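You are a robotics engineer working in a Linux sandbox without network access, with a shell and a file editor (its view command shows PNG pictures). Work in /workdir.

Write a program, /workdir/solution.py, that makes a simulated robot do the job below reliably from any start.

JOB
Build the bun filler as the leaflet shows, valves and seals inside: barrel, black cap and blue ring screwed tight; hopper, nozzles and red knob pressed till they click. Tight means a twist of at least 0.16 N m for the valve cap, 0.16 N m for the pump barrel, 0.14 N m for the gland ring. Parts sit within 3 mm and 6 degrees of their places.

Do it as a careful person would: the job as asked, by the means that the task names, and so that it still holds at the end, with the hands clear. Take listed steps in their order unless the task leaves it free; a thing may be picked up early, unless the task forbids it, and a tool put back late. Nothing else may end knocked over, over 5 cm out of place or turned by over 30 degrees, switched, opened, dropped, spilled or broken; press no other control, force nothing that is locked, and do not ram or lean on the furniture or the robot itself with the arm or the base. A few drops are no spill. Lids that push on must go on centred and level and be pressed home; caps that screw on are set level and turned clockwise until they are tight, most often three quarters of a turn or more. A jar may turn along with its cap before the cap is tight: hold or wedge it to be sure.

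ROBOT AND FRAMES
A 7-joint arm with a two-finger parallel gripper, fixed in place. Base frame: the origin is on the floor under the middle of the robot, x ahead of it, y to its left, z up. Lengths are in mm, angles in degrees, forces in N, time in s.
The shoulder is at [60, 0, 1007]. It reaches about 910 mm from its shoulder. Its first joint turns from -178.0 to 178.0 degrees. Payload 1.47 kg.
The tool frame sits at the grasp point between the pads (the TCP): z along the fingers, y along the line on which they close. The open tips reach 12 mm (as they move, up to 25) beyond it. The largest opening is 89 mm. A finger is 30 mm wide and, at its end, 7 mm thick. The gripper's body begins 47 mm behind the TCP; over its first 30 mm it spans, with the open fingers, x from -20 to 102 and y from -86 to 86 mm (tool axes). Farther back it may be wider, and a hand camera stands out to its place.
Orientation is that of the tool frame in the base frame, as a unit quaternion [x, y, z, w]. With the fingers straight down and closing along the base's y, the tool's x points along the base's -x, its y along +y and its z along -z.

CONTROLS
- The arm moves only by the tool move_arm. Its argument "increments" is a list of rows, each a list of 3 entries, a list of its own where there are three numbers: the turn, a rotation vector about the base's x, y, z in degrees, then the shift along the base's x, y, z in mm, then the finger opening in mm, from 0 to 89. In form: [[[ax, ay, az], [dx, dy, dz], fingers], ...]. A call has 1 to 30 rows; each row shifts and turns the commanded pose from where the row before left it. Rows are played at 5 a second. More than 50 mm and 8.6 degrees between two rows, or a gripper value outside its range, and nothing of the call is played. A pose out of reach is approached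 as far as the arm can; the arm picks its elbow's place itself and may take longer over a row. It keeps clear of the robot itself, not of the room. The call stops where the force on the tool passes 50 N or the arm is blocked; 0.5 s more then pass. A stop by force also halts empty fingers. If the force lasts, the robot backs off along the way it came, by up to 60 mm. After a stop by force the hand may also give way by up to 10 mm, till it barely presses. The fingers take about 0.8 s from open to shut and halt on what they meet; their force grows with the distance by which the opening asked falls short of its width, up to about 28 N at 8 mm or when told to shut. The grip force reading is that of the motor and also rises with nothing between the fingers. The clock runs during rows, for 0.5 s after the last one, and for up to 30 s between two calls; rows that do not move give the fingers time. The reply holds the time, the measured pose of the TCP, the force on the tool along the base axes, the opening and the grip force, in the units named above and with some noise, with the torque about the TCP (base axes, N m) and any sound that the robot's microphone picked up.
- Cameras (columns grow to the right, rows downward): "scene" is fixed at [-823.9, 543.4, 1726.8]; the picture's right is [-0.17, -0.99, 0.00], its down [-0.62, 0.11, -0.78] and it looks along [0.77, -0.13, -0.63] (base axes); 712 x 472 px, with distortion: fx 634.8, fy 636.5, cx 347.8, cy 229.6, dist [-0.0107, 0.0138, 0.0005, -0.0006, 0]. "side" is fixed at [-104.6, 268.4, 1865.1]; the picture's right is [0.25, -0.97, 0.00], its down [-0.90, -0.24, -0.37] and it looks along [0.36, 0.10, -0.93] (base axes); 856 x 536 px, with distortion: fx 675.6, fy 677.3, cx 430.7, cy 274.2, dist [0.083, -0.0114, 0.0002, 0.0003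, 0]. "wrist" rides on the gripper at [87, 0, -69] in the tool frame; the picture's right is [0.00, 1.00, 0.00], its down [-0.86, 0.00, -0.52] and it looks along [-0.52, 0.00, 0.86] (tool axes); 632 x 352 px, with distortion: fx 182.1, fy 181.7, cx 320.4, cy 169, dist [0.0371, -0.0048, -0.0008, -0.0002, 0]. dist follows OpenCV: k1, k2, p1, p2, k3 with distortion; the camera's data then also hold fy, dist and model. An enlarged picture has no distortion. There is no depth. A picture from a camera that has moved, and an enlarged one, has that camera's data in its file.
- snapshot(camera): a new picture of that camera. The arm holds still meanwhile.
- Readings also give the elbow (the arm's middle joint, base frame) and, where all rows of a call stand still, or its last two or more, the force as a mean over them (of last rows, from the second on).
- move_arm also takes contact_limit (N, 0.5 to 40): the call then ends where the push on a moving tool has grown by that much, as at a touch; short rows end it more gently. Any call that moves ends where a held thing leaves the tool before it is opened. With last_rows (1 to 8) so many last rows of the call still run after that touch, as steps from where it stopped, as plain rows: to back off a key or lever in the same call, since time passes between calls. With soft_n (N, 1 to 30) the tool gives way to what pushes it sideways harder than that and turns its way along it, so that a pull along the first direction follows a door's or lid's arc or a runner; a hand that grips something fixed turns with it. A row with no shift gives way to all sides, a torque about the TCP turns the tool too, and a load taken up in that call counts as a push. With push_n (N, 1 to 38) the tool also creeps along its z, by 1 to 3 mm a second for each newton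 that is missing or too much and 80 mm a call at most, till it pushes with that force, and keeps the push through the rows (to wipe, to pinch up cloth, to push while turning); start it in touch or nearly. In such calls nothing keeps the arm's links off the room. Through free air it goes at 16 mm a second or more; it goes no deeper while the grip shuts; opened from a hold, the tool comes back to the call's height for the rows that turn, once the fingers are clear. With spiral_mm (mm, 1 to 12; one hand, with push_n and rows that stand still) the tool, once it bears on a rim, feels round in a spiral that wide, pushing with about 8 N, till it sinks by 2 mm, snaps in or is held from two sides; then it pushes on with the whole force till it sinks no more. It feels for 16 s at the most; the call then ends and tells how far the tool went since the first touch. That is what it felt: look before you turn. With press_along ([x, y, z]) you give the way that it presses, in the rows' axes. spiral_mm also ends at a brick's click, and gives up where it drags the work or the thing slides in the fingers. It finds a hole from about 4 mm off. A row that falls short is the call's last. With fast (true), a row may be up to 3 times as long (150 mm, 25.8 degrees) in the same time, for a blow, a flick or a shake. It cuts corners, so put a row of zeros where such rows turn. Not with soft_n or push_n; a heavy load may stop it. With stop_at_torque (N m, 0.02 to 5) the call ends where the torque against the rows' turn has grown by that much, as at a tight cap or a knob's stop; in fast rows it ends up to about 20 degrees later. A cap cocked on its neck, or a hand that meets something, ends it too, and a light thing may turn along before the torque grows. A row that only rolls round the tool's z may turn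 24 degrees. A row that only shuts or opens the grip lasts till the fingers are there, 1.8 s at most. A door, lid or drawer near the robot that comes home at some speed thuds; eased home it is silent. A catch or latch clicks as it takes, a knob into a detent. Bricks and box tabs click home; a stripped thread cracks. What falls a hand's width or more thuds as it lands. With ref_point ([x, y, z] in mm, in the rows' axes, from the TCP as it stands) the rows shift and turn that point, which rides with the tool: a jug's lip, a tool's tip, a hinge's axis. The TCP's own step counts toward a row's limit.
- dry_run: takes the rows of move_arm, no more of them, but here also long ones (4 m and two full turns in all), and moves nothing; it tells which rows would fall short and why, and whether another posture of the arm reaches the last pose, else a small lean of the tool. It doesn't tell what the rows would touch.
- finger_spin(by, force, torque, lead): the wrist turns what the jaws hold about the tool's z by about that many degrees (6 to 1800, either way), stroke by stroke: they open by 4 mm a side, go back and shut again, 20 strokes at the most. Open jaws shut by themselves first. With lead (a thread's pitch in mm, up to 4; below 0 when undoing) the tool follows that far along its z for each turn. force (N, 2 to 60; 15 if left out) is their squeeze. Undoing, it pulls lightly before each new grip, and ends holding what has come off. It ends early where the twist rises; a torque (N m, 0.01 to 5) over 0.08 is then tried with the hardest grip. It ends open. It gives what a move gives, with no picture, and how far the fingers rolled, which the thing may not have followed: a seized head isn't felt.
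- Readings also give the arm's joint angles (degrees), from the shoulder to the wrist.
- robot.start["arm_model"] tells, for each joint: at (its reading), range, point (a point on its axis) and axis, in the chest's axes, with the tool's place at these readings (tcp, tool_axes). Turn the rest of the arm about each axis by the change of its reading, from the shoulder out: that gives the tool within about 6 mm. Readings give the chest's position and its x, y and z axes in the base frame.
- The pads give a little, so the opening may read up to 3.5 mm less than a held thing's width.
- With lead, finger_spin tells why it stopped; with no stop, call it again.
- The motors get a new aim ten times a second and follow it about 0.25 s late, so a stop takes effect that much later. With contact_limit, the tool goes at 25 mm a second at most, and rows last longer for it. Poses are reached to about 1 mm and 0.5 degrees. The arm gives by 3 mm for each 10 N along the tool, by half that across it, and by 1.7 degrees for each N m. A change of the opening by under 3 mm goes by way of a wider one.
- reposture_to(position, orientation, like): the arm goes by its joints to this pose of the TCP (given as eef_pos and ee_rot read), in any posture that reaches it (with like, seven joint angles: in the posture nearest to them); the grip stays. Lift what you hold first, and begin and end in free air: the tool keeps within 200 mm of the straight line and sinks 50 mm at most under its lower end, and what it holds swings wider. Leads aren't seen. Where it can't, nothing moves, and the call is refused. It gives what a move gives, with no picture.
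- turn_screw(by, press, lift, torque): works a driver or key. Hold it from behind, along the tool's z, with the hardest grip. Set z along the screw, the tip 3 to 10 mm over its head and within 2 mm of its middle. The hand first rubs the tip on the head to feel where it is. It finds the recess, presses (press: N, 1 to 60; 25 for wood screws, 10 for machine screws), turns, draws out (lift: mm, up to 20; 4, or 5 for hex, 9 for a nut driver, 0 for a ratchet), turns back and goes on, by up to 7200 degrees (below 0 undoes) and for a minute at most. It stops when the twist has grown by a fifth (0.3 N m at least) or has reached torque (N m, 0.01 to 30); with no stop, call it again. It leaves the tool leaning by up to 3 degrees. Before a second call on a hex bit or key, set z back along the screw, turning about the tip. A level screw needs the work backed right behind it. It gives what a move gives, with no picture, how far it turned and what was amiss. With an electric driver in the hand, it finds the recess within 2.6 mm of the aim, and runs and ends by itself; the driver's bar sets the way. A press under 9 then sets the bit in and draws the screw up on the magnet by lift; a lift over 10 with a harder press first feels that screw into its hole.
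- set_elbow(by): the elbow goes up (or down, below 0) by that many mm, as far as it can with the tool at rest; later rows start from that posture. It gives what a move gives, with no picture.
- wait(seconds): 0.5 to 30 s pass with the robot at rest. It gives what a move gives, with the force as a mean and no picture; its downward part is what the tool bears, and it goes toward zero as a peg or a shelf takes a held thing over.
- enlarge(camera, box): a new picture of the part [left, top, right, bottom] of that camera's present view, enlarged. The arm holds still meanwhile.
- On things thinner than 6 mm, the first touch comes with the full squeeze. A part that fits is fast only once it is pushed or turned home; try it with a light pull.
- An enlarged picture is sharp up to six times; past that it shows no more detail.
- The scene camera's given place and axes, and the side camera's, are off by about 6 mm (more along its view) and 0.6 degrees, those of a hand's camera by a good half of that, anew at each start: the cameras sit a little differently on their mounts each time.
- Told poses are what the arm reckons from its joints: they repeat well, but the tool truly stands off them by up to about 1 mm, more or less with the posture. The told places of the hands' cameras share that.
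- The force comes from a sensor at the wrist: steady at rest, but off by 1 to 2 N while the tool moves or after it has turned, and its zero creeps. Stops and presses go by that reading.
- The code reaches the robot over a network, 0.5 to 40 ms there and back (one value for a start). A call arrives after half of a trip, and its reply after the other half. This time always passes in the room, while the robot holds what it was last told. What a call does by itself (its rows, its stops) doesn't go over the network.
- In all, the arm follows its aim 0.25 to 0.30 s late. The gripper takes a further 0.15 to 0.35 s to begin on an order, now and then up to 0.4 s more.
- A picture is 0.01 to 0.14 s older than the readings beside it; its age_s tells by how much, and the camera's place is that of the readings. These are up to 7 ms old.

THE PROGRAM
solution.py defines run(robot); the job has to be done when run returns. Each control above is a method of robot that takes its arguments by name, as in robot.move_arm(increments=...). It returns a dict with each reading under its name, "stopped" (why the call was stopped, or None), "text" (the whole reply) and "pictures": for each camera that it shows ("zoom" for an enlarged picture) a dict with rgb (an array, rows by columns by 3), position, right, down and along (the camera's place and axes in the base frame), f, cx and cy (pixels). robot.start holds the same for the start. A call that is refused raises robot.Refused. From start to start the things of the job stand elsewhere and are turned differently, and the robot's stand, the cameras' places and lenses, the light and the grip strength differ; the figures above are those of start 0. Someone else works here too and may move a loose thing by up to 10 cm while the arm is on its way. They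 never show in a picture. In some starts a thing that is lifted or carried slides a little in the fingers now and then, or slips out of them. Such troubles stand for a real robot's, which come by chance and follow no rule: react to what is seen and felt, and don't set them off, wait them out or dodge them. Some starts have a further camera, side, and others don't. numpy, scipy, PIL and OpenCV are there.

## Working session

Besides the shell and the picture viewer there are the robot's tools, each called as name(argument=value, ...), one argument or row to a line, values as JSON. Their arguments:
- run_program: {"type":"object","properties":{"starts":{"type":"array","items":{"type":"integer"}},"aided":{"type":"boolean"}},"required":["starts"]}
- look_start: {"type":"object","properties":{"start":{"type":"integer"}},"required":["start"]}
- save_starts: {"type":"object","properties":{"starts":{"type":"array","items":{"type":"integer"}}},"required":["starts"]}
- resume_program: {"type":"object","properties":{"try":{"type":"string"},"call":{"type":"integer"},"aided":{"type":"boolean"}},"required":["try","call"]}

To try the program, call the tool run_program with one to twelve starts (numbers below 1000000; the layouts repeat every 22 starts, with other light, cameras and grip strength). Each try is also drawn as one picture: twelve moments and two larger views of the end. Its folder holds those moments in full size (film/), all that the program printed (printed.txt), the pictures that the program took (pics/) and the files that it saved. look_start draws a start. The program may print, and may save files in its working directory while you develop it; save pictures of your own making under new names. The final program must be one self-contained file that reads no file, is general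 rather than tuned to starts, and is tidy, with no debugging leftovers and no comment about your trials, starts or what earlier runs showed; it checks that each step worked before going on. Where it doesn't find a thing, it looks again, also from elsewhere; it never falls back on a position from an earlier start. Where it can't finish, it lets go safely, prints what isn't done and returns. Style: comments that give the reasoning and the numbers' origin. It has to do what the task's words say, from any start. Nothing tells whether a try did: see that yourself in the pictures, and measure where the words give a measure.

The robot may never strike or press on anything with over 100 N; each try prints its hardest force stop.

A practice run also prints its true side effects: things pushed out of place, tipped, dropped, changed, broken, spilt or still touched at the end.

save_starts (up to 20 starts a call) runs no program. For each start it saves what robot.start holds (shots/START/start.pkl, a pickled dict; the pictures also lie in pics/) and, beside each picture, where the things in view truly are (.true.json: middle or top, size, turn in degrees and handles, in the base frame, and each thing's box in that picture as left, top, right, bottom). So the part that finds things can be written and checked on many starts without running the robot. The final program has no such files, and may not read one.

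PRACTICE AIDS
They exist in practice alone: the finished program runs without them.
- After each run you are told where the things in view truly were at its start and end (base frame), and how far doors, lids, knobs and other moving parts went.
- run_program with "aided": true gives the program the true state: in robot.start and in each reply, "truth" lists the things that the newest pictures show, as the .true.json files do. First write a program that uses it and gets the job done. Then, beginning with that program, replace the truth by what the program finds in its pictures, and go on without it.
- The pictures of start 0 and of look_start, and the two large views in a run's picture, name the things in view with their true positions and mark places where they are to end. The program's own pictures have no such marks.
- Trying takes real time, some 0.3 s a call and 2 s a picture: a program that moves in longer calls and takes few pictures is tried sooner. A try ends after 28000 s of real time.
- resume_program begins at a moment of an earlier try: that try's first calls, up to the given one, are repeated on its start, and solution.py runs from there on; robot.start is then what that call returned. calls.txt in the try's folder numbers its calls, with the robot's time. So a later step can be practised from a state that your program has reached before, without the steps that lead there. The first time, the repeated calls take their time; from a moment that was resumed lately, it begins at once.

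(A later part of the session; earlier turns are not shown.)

run_program(
  starts=[0,1,3,4,6,8,11,12],
  aided=true,
)

```text
start 0: the program ran to its end; ended at 309 s after 322 calls; force stops 0; side effects: none; picture: runs/016_start0/film.png
truly, at the start (base frame, mm): bun filler base middle [334.0, 444.0, 776.0], turned -57.0 degrees; poppet valve middle [625.0, 156.0, 766.0], turned 89.0 degrees; sealing ring middle [-4.0, 577.0, 758.0], turned -49.0 degrees; poppet valve middle [387.0, 76.0, 758.0], turned -146.0 degrees; sealing ring middle [48.0, 516.0, 758.0], turned -49.0 degrees; pump piston middle [594.0, 242.0, 810.0], turned -43.0 degrees; hopper lid middle [127.0, 570.0, 764.0], turned -49.0 degrees; filling nozzle middle [579.0, -26.0, 747.0], turned 26.0 degrees; filling nozzle middle [270.0, 198.0, 777.0], turned -51.0 degrees; valve cap middle [611.0, 104.0, 763.0], turned 12.0 degrees; pump barrel middle [255.0, 265.0, 785.0], turned -64.0 degrees; gland ring middle [460.0, 67.0, 754.0], turned 33.0 degrees; plunger knob middle [648.0, 436.0, 753.0], turned 159.0 degrees; custard hopper middle [-53.0, 708.0, 795.0], turned 56.0 degrees; grey fittings board middle [532.0, 190.0, 749.0], turned -43.0 degrees
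truly, at the end (base frame, mm): bun filler base middle [334.0, 444.0, 776.0], turned -57.0 degrees; poppet valve middle [313.0, 508.0, 796.0], turned 143.0 degrees; sealing ring middle [-4.0, 577.0, 758.0], turned -49.0 degrees; poppet valve middle [387.0, 76.0, 758.0], turned -146.0 degrees; sealing ring middle [48.0, 516.0, 758.0], turned -49.0 degrees; pump piston middle [594.0, 242.0, 810.0], turned -43.0 degrees; hopper lid middle [127.0, 570.0, 764.0], turned -49.0 degrees; filling nozzle middle [579.0, -26.0, 747.0], turned 26.0 degrees; filling nozzle middle [270.0, 198.0, 777.0], turned -51.0 degrees; valve cap middle [611.0, 104.0, 763.0], turned 12.0 degrees; pump barrel middle [255.0, 265.0, 785.0], turned -64.0 degrees; gland ring middle [460.0, 67.0, 754.0], turned 33.0 degrees; plunger knob middle [648.0, 436.0, 753.0], turned 159.0 degrees; custard hopper middle [-53.0, 708.0, 795.0], turned 56.0 degrees
2 lines; Not done: outlet valve, black cap, hopper seal, barrel seal, barrel, piston, blue ring, red knob, hopper, lid, first nozzle, second nozzle.

start 1: the program ran to its end; ended at 1637 s after 1098 calls; force stops 0; side effects: none; picture: runs/016_start1/film.png
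truly, at the start (base frame, mm): bun filler base middle [378.0, 426.0, 776.0], turned 121.0 degrees; poppet valve middle [563.0, 185.0, 766.0], turned 59.0 degrees; sealing ring middle [33.0, 555.0, 758.0], turned -48.0 degrees; poppet valve middle [721.0, 434.0, 758.0], turned -73.0 degrees; sealing ring middle [87.0, 495.0, 758.0], turned -48.0 degrees; pump piston middle [639.0, 283.0, 810.0], turned -43.0 degrees; hopper lid middle [165.0, 551.0, 764.0], turned -48.0 degrees; filling nozzle middle [703.0, 271.0, 785.0], turned 40.0 degrees; filling nozzle middle [517.0, 273.0, 785.0], turned -154.0 degrees; valve cap middle [458.0, 116.0, 755.0], turned 14.0 degrees; pump barrel middle [282.0, 302.0, 785.0], turned -52.0 degrees; gland ring middle [636.0, 39.0, 748.0], turned -89.0 degrees; plunger knob middle [572.0, 266.0, 760.0], turned 127.0 degrees; custard hopper middle [221.0, 835.0, 795.0], turned -72.0 degrees; grey fittings board middle [577.0, 231.0, 749.0], turned -43.0 degrees
truly, at the end (base frame, mm): bun filler base middle [377.0, 426.0, 776.0], turned 121.0 degrees; poppet valve middle [318.0, 491.0, 796.0], turned 99.0 degrees; sealing ring middle [352.0, 433.0, 781.0], turned -80.0 degrees; poppet valve middle [397.0, 361.0, 796.0], turned 71.0 degrees; sealing ring middle [397.0, 360.0, 799.0], turned -65.0 degrees; pump piston middle [353.0, 435.0, 846.0], turned -18.0 degrees; hopper lid middle [396.0, 360.0, 921.0], turned -80.0 degrees; filling nozzle middle [641.0, 160.0, 785.0], turned 28.0 degrees; filling nozzle middle [517.0, 273.0, 785.0], turned -154.0 degrees; valve cap middle [318.0, 491.0, 807.0], turned 40.0 degrees; pump barrel middle [352.0, 434.0, 829.0], turned -49.0 degrees; gland ring middle [352.0, 434.0, 872.0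], turned -33.0 degrees; plunger knob middle [353.0, 435.0, 913.0], turned 151.0 degrees; custard hopper middle [397.0, 361.0, 857.0], turned -82.0 degrees; grey fittings board middle [577.0, 231.0, 749.0], turned -43.0 degrees
19 lines; Not done: first nozzle, second nozzle.

start 3: the program ran to its end; ended at 1345 s after 938 calls; force stops 0; side effects: none; picture: runs/016_start3/film.png
truly, at the start (base frame, mm): bun filler base middle [433.0, 569.0, 776.0], turned -63.0 degrees; poppet valve middle [641.0, 101.0, 758.0], turned 127.0 degrees; sealing ring middle [107.0, 676.0, 758.0], turned -44.0 degrees; poppet valve middle [374.0, 433.0, 758.0], turned -16.0 degrees; sealing ring middle [164.0, 620.0, 758.0], turned -44.0 degrees; pump piston middle [666.0, 376.0, 810.0], turned -45.0 degrees; hopper lid middle [239.0, 680.0, 764.0], turned -44.0 degrees; filling nozzle middle [627.0, 416.0, 785.0], turned 154.0 degrees; filling nozzle middle [343.0, 407.0, 777.0], turned -7.0 degrees; valve cap middle [685.0, 453.0, 759.0], turned -101.0 degrees; pump barrel middle [569.0, 292.0, 793.0], turned 150.0 degrees; gland ring middle [500.0, 194.0, 748.0], turned 32.0 degrees; plunger knob middle [733.0, 198.0, 753.0], turned -72.0 degrees; custard hopper middle [246.0, 489.0, 795.0], turned 48.0 degrees; grey fittings board middle [603.0, 327.0, 749.0], turned -45.0 degrees
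truly, at the end (base frame, mm): bun filler base middle [433.0, 569.0, 776.0], turned -63.0 degrees; poppet valve middle [487.0, 500.0, 796.0], turned 168.0 degrees; sealing ring middle [417.0, 635.0, 799.0], turned -70.0 degrees; poppet valve middle [418.0, 635.0, 796.0], turned -10.0 degrees; sealing ring middle [457.0, 559.0, 781.0], turned -56.0 degrees; pump piston middle [457.0, 559.0, 846.0], turned -25.0 degrees; hopper lid middle [417.0, 636.0, 921.0], turned -59.0 degrees; filling nozzle middle [416.0, 521.0, 807.0], turned 27.0 degrees; filling nozzle middle [441.0, 472.0, 807.0], turned -9.0 degrees; valve cap middle [487.0, 500.0, 807.0], turned -127.0 degrees; pump barrel middle [457.0, 559.0, 829.0], turned 175.0 degrees; gland ring middle [457.0, 559.0, 872.0], turned 59.0 degrees; plunger knob middle [457.0, 559.0, 913.0], turned -38.0 degrees; custard hopper middle [417.0, 635.0, 857.0], turned 89.0 degrees; grey fittings board middle [603.0, 327.0, 749.0], turned -45.0 degrees
9 lines; The bun filler is built.

start 4: the program ran to its end; ended at 1854 s after 1183 calls; force stops 0; side effects: none; picture: runs/016_start4/film.png
truly, at the start (base frame, mm): bun filler base middle [438.0, 506.0, 776.0], turned -40.0 degrees; poppet valve middle [622.0, 315.0, 766.0], turned 29.0 degrees; sealing ring middle [88.0, 588.0, 758.0], turned -41.0 degrees; poppet valve middle [759.0, 264.0, 766.0], turned -36.0 degrees; sealing ring middle [148.0, 535.0, 758.0], turned -41.0 degrees; pump piston middle [666.0, 305.0, 810.0], turned -45.0 degrees; hopper lid middle [219.0, 600.0, 764.0], turned -41.0 degrees; filling nozzle middle [454.0, 224.0, 785.0], turned 35.0 degrees; filling nozzle middle [392.0, 376.0, 777.0], turned 138.0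 degrees; valve cap middle [616.0, 155.0, 763.0], turned 124.0 degrees; pump barrel middle [317.0, 423.0, 785.0], turned -136.0 degrees; gland ring middle [721.0, 99.0, 748.0], turned -129.0 degrees; plunger knob middle [626.0, 382.0, 760.0], turned -46.0 degrees; custard hopper middle [241.0, 802.0, 795.0], turned -10.0 degrees
truly, at the end (base frame, mm): bun filler base middle [438.0, 506.0, 776.0], turned -40.0 degrees; poppet valve middle [398.0, 562.0, 796.0], turned 93.0 degrees; sealing ring middle [463.0, 507.0, 781.0], turned -72.0 degrees; poppet valve middle [515.0, 463.0, 796.0], turned -12.0 degrees; sealing ring middle [398.0, 562.0, 799.0], turned -50.0 degrees; pump piston middle [464.0, 507.0, 846.0], turned -13.0 degrees; hopper lid middle [398.0, 561.0, 921.0], turned -58.0 degrees; filling nozzle middle [454.0, 224.0, 785.0], turned 35.0 degrees; filling nozzle middle [360.0, 361.0, 777.0], turned 139.0 degrees; valve cap middle [514.0, 464.0, 807.0], turned 154.0 degrees; pump barrel middle [464.0, 506.0, 829.0], turned -144.0 degrees; gland ring middle [464.0, 506.0, 872.0], turned -86.0 degrees; plunger knob middle [463.0, 507.0, 913.0], turned -25.0 degrees; custard hopper middle [398.0, 562.0, 857.0], turned -28.0 degrees; grey fittings board middle [603.0, 256.0, 749.0], turned -45.0 degrees; bun filler leaflet middle [646.0, 651.0, 873.0], turned -53.0 degrees
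33 lines; Not done: first nozzle, second nozzle.

start 6: the program ran to its end; ended at 792 s after 560 calls; force stops 0; side effects: none; picture: runs/016_start6/film.png
truly, at the start (base frame, mm): bun filler base middle [490.0, 376.0, 776.0], turned 53.0 degrees; poppet valve middle [756.0, 307.0, 758.0], turned -129.0 degrees; sealing ring middle [155.0, 568.0, 758.0], turned -40.0 degrees; poppet valve middle [363.0, 276.0, 758.0], turned 60.0 degrees; sealing ring middle [216.0, 517.0, 758.0], turned -40.0 degrees; pump piston middle [704.0, 240.0, 810.0], turned -42.0 degrees; hopper lid middle [307.0, 671.0, 764.0], turned 159.0 degrees; filling nozzle middle [711.0, 366.0, 777.0], turned -100.0 degrees; filling nozzle middle [533.0, 186.0, 785.0], turned 5.0 degrees; valve cap middle [476.0, 119.0, 756.0], turned -38.0 degrees; pump barrel middle [661.0, 119.0, 793.0], turned -173.0 degrees; gland ring middle [861.0, 138.0, 748.0], turned 141.0 degrees; plunger knob middle [742.0, 153.0, 760.0], turned 99.0 degrees; custard hopper middle [129.0, 773.0, 780.0], turned -120.0 degrees; grey parts board middle [239.0, 629.0, 749.0], turned -40.0 degrees
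truly, at the end (base frame, mm): bun filler base middle [490.0, 376.0, 776.0], turned 53.0 degrees; poppet valve middle [528.0, 455.0, 796.0], turned -120.0 degrees; sealing ring middle [489.0, 403.0, 781.0], turned -75.0 degrees; poppet valve middle [437.0, 334.0, 796.0], turned 55.0 degrees; sealing ring middle [437.0, 334.0, 799.0], turned -68.0 degrees; pump piston middle [489.0, 402.0, 846.0], turned -19.0 degrees; hopper lid middle [307.0, 671.0, 764.0], turned 159.0 degrees; filling nozzle middle [711.0, 366.0, 777.0], turned -100.0 degrees; filling nozzle middle [533.0, 186.0, 785.0], turned 5.0 degrees; valve cap middle [529.0, 455.0, 807.0], turned 147.0 degrees; pump barrel middle [489.0, 402.0, 829.0], turned -136.0 degrees; gland ring middle [945.0, 118.0, 748.0], turned 139.0 degrees; plunger knob middle [742.0, 153.0, 760.0], turned 99.0 degrees; custard hopper middle [129.0, 773.0, 780.0], turned -120.0 degrees; grey fittings board middle [643.0, 188.0, 749.0], turned -42.0 degrees
10 lines; Not done: blue ring, red knob, hopper, lid, first nozzle, second nozzle.

start 8: the program ran to its end; ended at 858 s after 568 calls; force stops 0; side effects: filler piston is still touched; picture: runs/016_start8/film.png
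truly, at the start (base frame, mm): bun filler base middle [394.0, 309.0, 776.0], turned -139.0 degrees; poppet valve middle [355.0, -194.0, 758.0], turned -175.0 degrees; sealing ring middle [305.0, 636.0, 758.0], turned -87.0 degrees; poppet valve middle [526.0, 14.0, 766.0], turned 132.0 degrees; sealing ring middle [308.0, 556.0, 758.0], turned -87.0 degrees; pump piston middle [487.0, -5.0, 810.0], turned -90.0 degrees; hopper lid middle [472.0, 562.0, 764.0], turned -62.0 degrees; filling nozzle middle [564.0, 170.0, 777.0], turned 73.0 degrees; filling nozzle middle [447.0, 30.0, 785.0], turned -115.0 degrees; valve cap middle [416.0, -89.0, 763.0], turned 5.0 degrees; pump barrel middle [248.0, 101.0, 785.0], turned 93.0 degrees; gland ring middle [452.0, 139.0, 754.0], turned 15.0 degrees; plunger knob middle [648.0, 6.0, 753.0], turned 25.0 degrees; custard hopper middle [459.0, 726.0, 803.0], turned -113.0 degrees; grey parts board middle [406.0, 615.0, 749.0], turned -87.0 degrees; bun filler leaflet middle [731.0, 306.0, 873.0], turned -78.0 degrees
truly, at the end (base frame, mm): bun filler base middle [394.0, 309.0, 776.0], turned -139.0 degrees; poppet valve middle [455.0, 339.0, 796.0], turned -107.0 degrees; sealing ring middle [455.0, 339.0, 799.0], turned -116.0 degrees; poppet valve middle [340.0, 239.0, 796.0], turned 162.0 degrees; sealing ring middle [389.0, 283.0, 781.0], turned -123.0 degrees; pump piston middle [579.0, 80.0, 803.0], turned -70.0 degrees; hopper lid middle [472.0, 562.0, 764.0], turned -62.0 degrees; filling nozzle middle [564.0, 170.0, 777.0], turned 73.0 degrees; filling nozzle middle [447.0, 30.0, 785.0], turned -115.0 degrees; valve cap middle [340.0, 239.0, 807.0], turned 60.0 degrees; pump barrel middle [390.0, 283.0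, 829.0], turned 106.0 degrees; gland ring middle [452.0, 139.0, 754.0], turned 15.0 degrees; plunger knob middle [648.0, 6.0, 753.0], turned 25.0 degrees; custard hopper middle [459.0, 726.0, 803.0], turned -113.0 degrees; grey fittings board middle [407.0, 5.0, 749.0], turned -90.0 degrees; bun filler leaflet middle [731.0, 306.0, 873.0], turned -78.0 degrees
13 lines; Not done: piston, blue ring, red knob, hopper, lid, first nozzle, second nozzle.

start 11: the program ran to its end; ended at 1700 s after 1111 calls; force stops 0; side effects: none; picture: runs/016_start11/film.png
truly, at the start (base frame, mm): bun filler base middle [440.0, 356.0, 776.0], turned -52.0 degrees; poppet valve middle [233.0, 310.0, 758.0], turned 141.0 degrees; sealing ring middle [134.0, 473.0, 758.0], turned -38.0 degrees; poppet valve middle [545.0, 219.0, 766.0], turned 139.0 degrees; sealing ring middle [197.0, 423.0, 758.0], turned -38.0 degrees; pump piston middle [701.0, 199.0, 810.0], turned -45.0 degrees; hopper lid middle [265.0, 491.0, 764.0], turned -38.0 degrees; filling nozzle middle [610.0, 202.0, 785.0], turned -126.0 degrees; filling nozzle middle [345.0, 217.0, 777.0], turned 136.0 degrees; valve cap middle [755.0, 95.0, 763.0], turned 132.0 degrees; pump barrel middle [781.0, 327.0, 760.0], turned -56.0 degrees; gland ring middle [751.0, -41.0, 748.0], turned -102.0 degrees; plunger knob middle [541.0, 9.0, 753.0], turned 177.0 degrees; custard hopper middle [163.0, 632.0, 803.0], turned 69.0 degrees
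truly, at the end (base frame, mm): bun filler base middle [441.0, 356.0, 776.0], turned -52.0 degrees; poppet valve middle [414.0, 419.0, 796.0], turned 127.0 degrees; sealing ring middle [414.0, 418.0, 799.0], turned -40.0 degrees; poppet valve middle [506.0, 298.0, 796.0], turned 146.0 degrees; sealing ring middle [466.0, 351.0, 781.0], turned -65.0 degrees; pump piston middle [466.0, 350.0, 846.0], turned -21.0 degrees; hopper lid middle [413.0, 419.0, 921.0], turned -54.0 degrees; filling nozzle middle [420.0, 282.0, 805.0], turned 108.0 degrees; filling nozzle middle [281.0, 500.0, 785.0], turned 156.0 degrees; valve cap middle [507.0, 298.0, 807.0], turned 163.0 degrees; pump barrel middle [466.0, 351.0, 829.0], turned 26.0 degrees; gland ring middle [466.0, 351.0, 872.0], turned -64.0 degrees; plunger knob middle [466.0, 350.0, 913.0], turned -162.0 degrees; custard hopper middle [414.0, 419.0, 857.0], turned 48.0 degrees; grey parts board middle [216.0, 536.0, 749.0], turned -38.0 degrees; bun filler leaflet middle [611.0, 549.0, 873.0], turned -48.0 degrees
16 lines; Not done: first nozzle, second nozzle.

start 12: the program ran to its end; ended at 1040 s after 654 calls; force stops 0; side effects: filler hopper is still touched; picture: runs/016_start12/film.png
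truly, at the start (base frame, mm): bun filler base middle [381.0, 385.0, 776.0], turned 140.0 degrees; poppet valve middle [694.0, 117.0, 766.0], turned -80.0 degrees; sealing ring middle [71.0, 560.0, 758.0], turned -41.0 degrees; poppet valve middle [340.0, 260.0, 758.0], turned -114.0 degrees; sealing ring middle [131.0, 507.0, 758.0], turned -41.0 degrees; pump piston middle [666.0, 235.0, 810.0], turned -45.0 degrees; hopper lid middle [216.0, 623.0, 764.0], turned -23.0 degrees; filling nozzle middle [716.0, 151.0, 785.0], turned 125.0 degrees; filling nozzle middle [600.0, 303.0, 785.0], turned 55.0 degrees; valve cap middle [625.0, 120.0, 763.0], turned 1.0 degrees; pump barrel middle [581.0, 440.0, 760.0], turned 4.0 degrees; gland ring middle [681.0, -21.0, 748.0], turned 129.0 degrees; plunger knob middle [515.0, 70.0, 757.0], turned 102.0 degrees; custard hopper middle [58.0, 774.0, 780.0], turned 119.0 degrees; grey fittings board middle [602.0, 185.0, 749.0], turned -45.0 degrees; bun filler leaflet middle [655.0, 584.0, 873.0], turned -46.0 degrees
truly, at the end (base frame, mm): bun filler base middle [380.0, 385.0, 776.0], turned 140.0 degrees; poppet valve middle [304.0, 428.0, 796.0], turned -40.0 degrees; sealing ring middle [354.0, 385.0, 781.0], turned -109.0 degrees; poppet valve middle [420.0, 330.0, 796.0], turned -113.0 degrees; sealing ring middle [419.0, 330.0, 799.0], turned -124.0 degrees; pump piston middle [354.0, 385.0, 846.0], turned -13.0 degrees; hopper lid middle [216.0, 622.0, 764.0], turned -23.0 degrees; filling nozzle middle [716.0, 151.0, 785.0], turned 125.0 degrees; filling nozzle middle [600.0, 303.0, 785.0], turned 55.0 degrees; valve cap middle [304.0, 428.0, 807.0], turned 52.0 degrees; pump barrel middle [354.0, 385.0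, 829.0], turned -143.0 degrees; gland ring middle [354.0, 385.0, 872.0], turned -172.0 degrees; plunger knob middle [354.0, 385.0, 913.0], turned -74.0 degrees; custard hopper middle [78.0, 739.0, 804.0], turned -59.0 degrees; grey parts board middle [157.0, 617.0, 749.0], turned -41.0 degrees
10 lines; Not done: hopper, lid, first nozzle, second nozzle.
```

```bash
cd /workdir; N=14 ./S 016
```

```text
## /workdir/runs/016_start0
129 DONE 0 [0.5,0.2,0.9]; 
319 PRINT No valve is to be seen.
322 PRINT Not done: outlet valve,black cap,hopper seal,barrel seal,barrel,piston,blue ring,red knob,hopper,lid,first nozzle,second nozzle.
322 END real 594 cpu 70 rss 412
## /workdir/runs/016_start1
126 DONE 0 [0.5,0.3,0.2]; 177 DONE 1 [0.5,0.3,0.6]; 219 > screw True; 229 DONE 2 [0.1,0.8,0.5]; 271 DONE 3 [0.4,-0.4,0.8]; 307 DONE 4 [0.8,0.5,0.4]; 341 > screw True; 351 DONE 5 [0.2,-0.8,0.2]; 433 DONE 6 [0.4,0.2,0.2]; 490 > screw True; 500 DONE 7 [0.3,0.3,1.1]; 540 > press True; 550 DONE 8 [0.3,0.1,0.2]; 
558 > aside p50 g[-9.2,-53.0,126.1] c8.1 take [76.0,861.0,867.0,23.0,20.0,-46.0] o22 c0.5 put [31.0,661.0,874.0,44.0,35.0,-36.0] o22 c0.7 cpu 2.2
626 > press True; 636 DONE 9 [0.2,0.2,0.0]; 675 > press True; 685 DONE 10 [0.9,0.8,0.7]; 
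712 PRINT The first nozzle stopped 18 mm short.
724 PRINT The first nozzle stopped 18 mm short.
730 PRINT At the first nozzle: the arm stopped on its way (stopped in row 4: the force on the tool changed by as much as was asked; the commanded pose now lies on the row
744 > recover None
769 PRINT At the first nozzle: the arm stopped on its way (stopped in row 4: the force on the tool changed by as much as was asked; the commanded pose now lies on the row
784 > recover None
810 PRINT The first nozzle stopped 17 mm short.
820 PRINT The first nozzle stopped 17 mm short.
829 PRINT At the first nozzle: the arm stopped on its way (stopped in row 3: the force on the tool changed by as much as was asked; the commanded pose now lies on the row
843 > recover None
870 PRINT The first nozzle stopped 17 mm short.
## /workdir/runs/016_start11
126 DONE 0 [0.4,0.3,0.4]; 178 DONE 1 [0.5,0.3,0.1]; 218 > screw True; 228 DONE 2 [0.3,0.3,0.0]; 268 DONE 3 [0.2,-0.6,0.5]; 308 DONE 4 [1.0,-0.3,0.5]; 
316 > aside p125 g[-17.1,0.0,62.1] c12.9 take [25.0,810.0,775.0,8.0,15.0,-29.0] o43 c2.8 put [6.0,639.0,784.0,-108.0,-30.0,10.0] o51 c0.9 cpu 5.8
346 > aside p50 g[-16.9,0.0,87.9] c5.4 take [3.0,634.0,782.0,-107.0,42.0,-12.0] o51 c0.6 put [6.0,634.0,836.0,51.0,39.0,-31.0] o51 c0.8 cpu 4.8
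408 > screw True; 418 DONE 5 [0.1,-1.2,0.1]; 502 DONE 6 [0.6,0.3,0.4]; 556 > screw True; 566 DONE 7 [0.2,0.6,0.9]; 603 > press True; 613 DONE 8 [0.2,-0.2,0.2]; 656 > press True; 666 DONE 9 [1.0,0.2,0.1]; 703 > press True; 713 DONE 10 [0.5,0.9,0.3]; 
737 PRINT The first nozzle stopped 15 mm short.
746 PRINT The first nozzle stopped 12 mm short.
757 PRINT The first nozzle stopped 12 mm short.
763 PRINT At the first nozzle: the first nozzle doesn't go in.
777 > recover None
801 PRINT The first nozzle stopped 15 mm short.
810 PRINT The first nozzle stopped 14 mm short.
820 PRINT The first nozzle stopped 3 mm short.
823 PRINT At the first nozzle: the first nozzle doesn't go in.
837 > recover None
## /workdir/runs/016_start12
127 DONE 0 [0.4,0.1,0.2]; 176 DONE 1 [0.7,0.4,0.3]; 222 > screw True; 232 DONE 2 [0.2,0.6,0.5]; 276 DONE 3 [0.7,-0.0,0.1]; 316 DONE 4 [0.4,-0.3,0.3]; 
324 > aside p90 g[-24.3,0.0,76.0] c9.0 take [42.0,702.0,782.0,50.0,-3.0,2.0] o51 c0.6 put [38.0,628.0,782.0,-107.0,3.0,-1.0] o51 c0.7 cpu 1.7
354 > aside p60 g[-16.3,0.0,89.0] c6.1 take [37.0,621.0,773.0,-105.0,32.0,-9.0] o51 c0.8 put [43.0,638.0,829.0,-91.0,-60.0,2.0] o51 c0.8 cpu 1.8
409 > screw True; 419 DONE 5 [0.5,-0.5,0.2]; 505 DONE 6 [0.5,0.6,0.1]; 557 > screw True; 567 DONE 7 [0.5,0.7,1.0]; 602 > press True; 612 DONE 8 [0.7,-0.4,0.4]; 
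620 > aside p68 g[-18.1,0.0,19.6] c17.3 take [89.0,740.0,779.0,31.0,3.0,-5.0] o61 c0.3 put [65.0,679.0,781.0,-114.0,-5.0,2.0] o61 c0.8 cpu 1.6
630 PRINT At the hopper: the arm stopped on its way (stopped in row 18: the force on the tool changed by as much as was asked; the commanded pose now lies on the row's li
633 PRINT At the hopper: the arm stopped on its way (stopped in row 16: the force on the tool changed by as much as was asked; the commanded pose now lies on the row's li
636 PRINT At the hopper: the arm stopped on its way (stopped in row 16: the force on the tool changed by as much as was asked; the commanded pose now lies on the row's li
639 PRINT At the hopper: the arm stopped on its way (stopped in row 16: the force on the tool changed by as much as was asked; the commanded pose now lies on the row's li
642 PRINT At the hopper: the arm stopped on its way (stopped in row 17: the force on the tool changed by as much as was asked; the commanded pose now lies on the row's li
645 PRINT At the hopper: the arm stopped on its way (stopped in row 17: the force on the tool changed by as much as was asked; the commanded pose now lies on the row's li
648 PRINT At the hopper: the arm stopped on its way (stopped in row 17: the force on the tool changed by as much as was asked; the commanded pose now lies on the row's li
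651 PRINT At the hopper: the arm stopped on its way (stopped in row 18: the force on the tool changed by as much as was asked; the commanded pose now lies on the row's li
654 PRINT The hand isn't clear: the arm stopped on its way (stopped in row 17: the force on the tool changed by as much as was asked; the commanded pose now lies on the r
## /workdir/runs/016_start3
129 DONE 0 [0.4,-0.4,0.4]; 181 DONE 1 [0.6,1.1,3.5]; 
189 > aside p30 g[-6.1,0.0,34.2] c3.4 take [36.0,773.0,780.0,8.0,2.0,-13.0] o49 c0.5 put [40.0,620.0,782.0,-30.0,-15.0,-26.0] o49 c0.7 cpu 2.6
248 > screw True; 258 DONE 2 [0.1,0.6,0.1]; 296 DONE 3 [1.0,0.4,0.3]; 340 DONE 4 [1.0,0.0,0.5]; 375 > screw True; 385 DONE 5 [0.3,-0.9,0.1]; 467 DONE 6 [0.5,-1.1,0.2]; 524 > screw True; 534 DONE 7 [0.2,0.6,0.5]; 569 > press True; 579 DONE 8 [0.4,-0.2,0.1]; 620 > press True; 630 DONE 9 [0.2,0.4,0.2]; 672 > press True; 682 DONE 10 [0.5,0.9,0.3]; 
707 PRINT The first nozzle stopped 14 mm short.
718 PRINT The first nozzle stopped 12 mm short.
730 PRINT The first nozzle stopped 11 mm short.
736 PRINT At the first nozzle: the first nozzle doesn't go in.
749 > recover None
777 PRINT The first nozzle stopped 15 mm short.
787 PRINT The first nozzle stopped 14 mm short.
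800 PRINT The first nozzle stopped 10 mm short.
806 PRINT At the first nozzle: the first nozzle doesn't go in.
820 > recover None
865 > press True; 875 DONE 11 [1.7,-0.3,1.5]; 925 > press True; 935 DONE 12 [0.5,-0.1,0.6]; 
## /workdir/runs/016_start4
126 DONE 0 [0.7,0.4,0.6]; 177 DONE 1 [0.7,0.5,0.7]; 218 > screw True; 228 DONE 2 [0.0,0.4,0.4]; 266 DONE 3 [0.1,-0.3,1.0]; 304 DONE 4 [0.6,0.3,0.4]; 339 > screw True; 349 DONE 5 [0.1,-0.7,0.2]; 433 DONE 6 [0.2,-0.3,0.0]; 489 > screw True; 499 DONE 7 [0.1,1.0,0.8]; 537 > press True; 547 DONE 8 [0.3,-0.2,0.1]; 589 > press True; 599 DONE 9 [0.5,0.7,0.0]; 640 > press True; 650 DONE 10 [0.6,0.8,0.1]; 
676 PRINT The first nozzle stopped 17 mm short.
691 PRINT The first nozzle stopped 16 mm short.
703 PRINT The first nozzle stopped 16 mm short.
707 PRINT At the first nozzle: the first nozzle doesn't go in.
719 > recover None
743 PRINT The first nozzle stopped 17 mm short.
754 PRINT The first nozzle stopped 15 mm short.
768 PRINT The first nozzle stopped 15 mm short.
773 PRINT At the first nozzle: the first nozzle doesn't go in.
785 > recover None
810 PRINT The first nozzle stopped 17 mm short.
822 PRINT The first nozzle stopped 16 mm short.
836 PRINT The first nozzle stopped 16 mm short.
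## /workdir/runs/016_start6
125 DONE 0 [0.1,-0.1,0.3]; 176 DONE 1 [0.8,-0.7,2.6]; 
184 > aside p50 g[-17.1,0.0,33.0] c6.6 take [15.0,418.0,774.0,-142.0,24.0,-32.0] o49 c0.7 put [59.0,472.0,773.0,-72.0,-48.0,-15.0] o49 c1.4 cpu 9.2
251 > screw True; 261 DONE 2 [0.1,0.1,0.0]; 305 DONE 3 [0.3,-0.6,0.6]; 347 DONE 4 [0.7,-0.4,0.3]; 382 > screw True; 392 DONE 5 [0.1,-1.0,0.0]; 475 DONE 6 [0.7,-0.2,0.2]; 
483 > aside p30 g[-3.4,0.0,29.3] c4.2 take [10.0,809.0,770.0,-0.0,0.0,-30.0] o60 c0.3 put [28.0,605.0,777.0,-30.0,-15.0,-26.0] o60 c0.9 cpu 6.8
487 PRINT At the blue ring: the blue ring has been moved.
495 PRINT The blue ring isn't where it was; looking for it.
509 > aside None cpu 3.3
509 PRINT At the blue ring: the hand can't get at the blue ring.
517 > aside None cpu 3.3
517 PRINT At the blue ring: the hand can't get at the blue ring.
525 > aside None cpu 3.3
525 PRINT At the blue ring: the hand can't get at the blue ring.
533 > aside None cpu 3.4
533 PRINT At the blue ring: the hand can't get at the blue ring.
## /workdir/runs/016_start8
128 DONE 0 [0.5,0.5,0.3]; 177 DONE 1 [0.4,1.1,1.3]; 224 > screw True; 234 DONE 2 [0.2,0.4,0.6]; 279 DONE 3 [1.0,0.2,0.7]; 318 DONE 4 [0.7,-0.2,0.6]; 
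326 > aside p-6 g[2.5,0.0,85.9] c0.7 take [28.0,216.0,825.0,0.0,-0.0,7.0] o51 c1.2 put [61.0,504.0,826.0,-0.0,0.0,6.0] o51 c0.0 cpu 3.1
383 > screw True; 393 DONE 5 [0.2,-0.7,0.3]; 
441 PRINT The piston stopped 48 mm short.
479 PRINT The piston stopped 35 mm short.
491 PRINT The piston stopped 91 mm short.
495 PRINT At the piston: the piston doesn't go in.
507 > recover None
532 PRINT At the piston: the arm stopped on its way (stopped in row 4: the force on the tool changed by as much as was asked; the commanded pose now lies on the row's lin
538 PRINT At the piston: the arm stopped on its way (stopped in row 6: the force on the tool changed by as much as was asked; the commanded pose now lies on the row's lin
543 PRINT At the piston: the arm stopped on its way (stopped in row 5: the force on the tool changed by as much as was asked; the commanded pose now lies on the row's lin
548 PRINT At the piston: the arm stopped on its way (stopped in row 6: the force on the tool changed by as much as was asked; the commanded pose now lies on the row's lin
553 PRINT At the piston: the arm stopped on its way (stopped in row 5: the force on the tool changed by as much as was asked; the commanded pose now lies on the row's lin
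558 PRINT At the piston: the arm stopped on its way (stopped in row 5: the force on the tool changed by as much as was asked; the commanded pose now lies on the row's lin
```

```bash
cd /workdir && ls && wc -l src/*.py
```

```text
L
S
build.sh
dev
lay.py
mont.py
pics
runs
shots
solution.py
src
src_v1
start0
  203 src/a_head.py
  132 src/b_shapes.py
  222 src/c_arm.py
  331 src/d_vision.py
  128 src/e_room.py
  167 src/f_plan.py
   25 src/g_steps.py
  391 src/h_handler.py
  203 src/i_build.py
 1802 total
```

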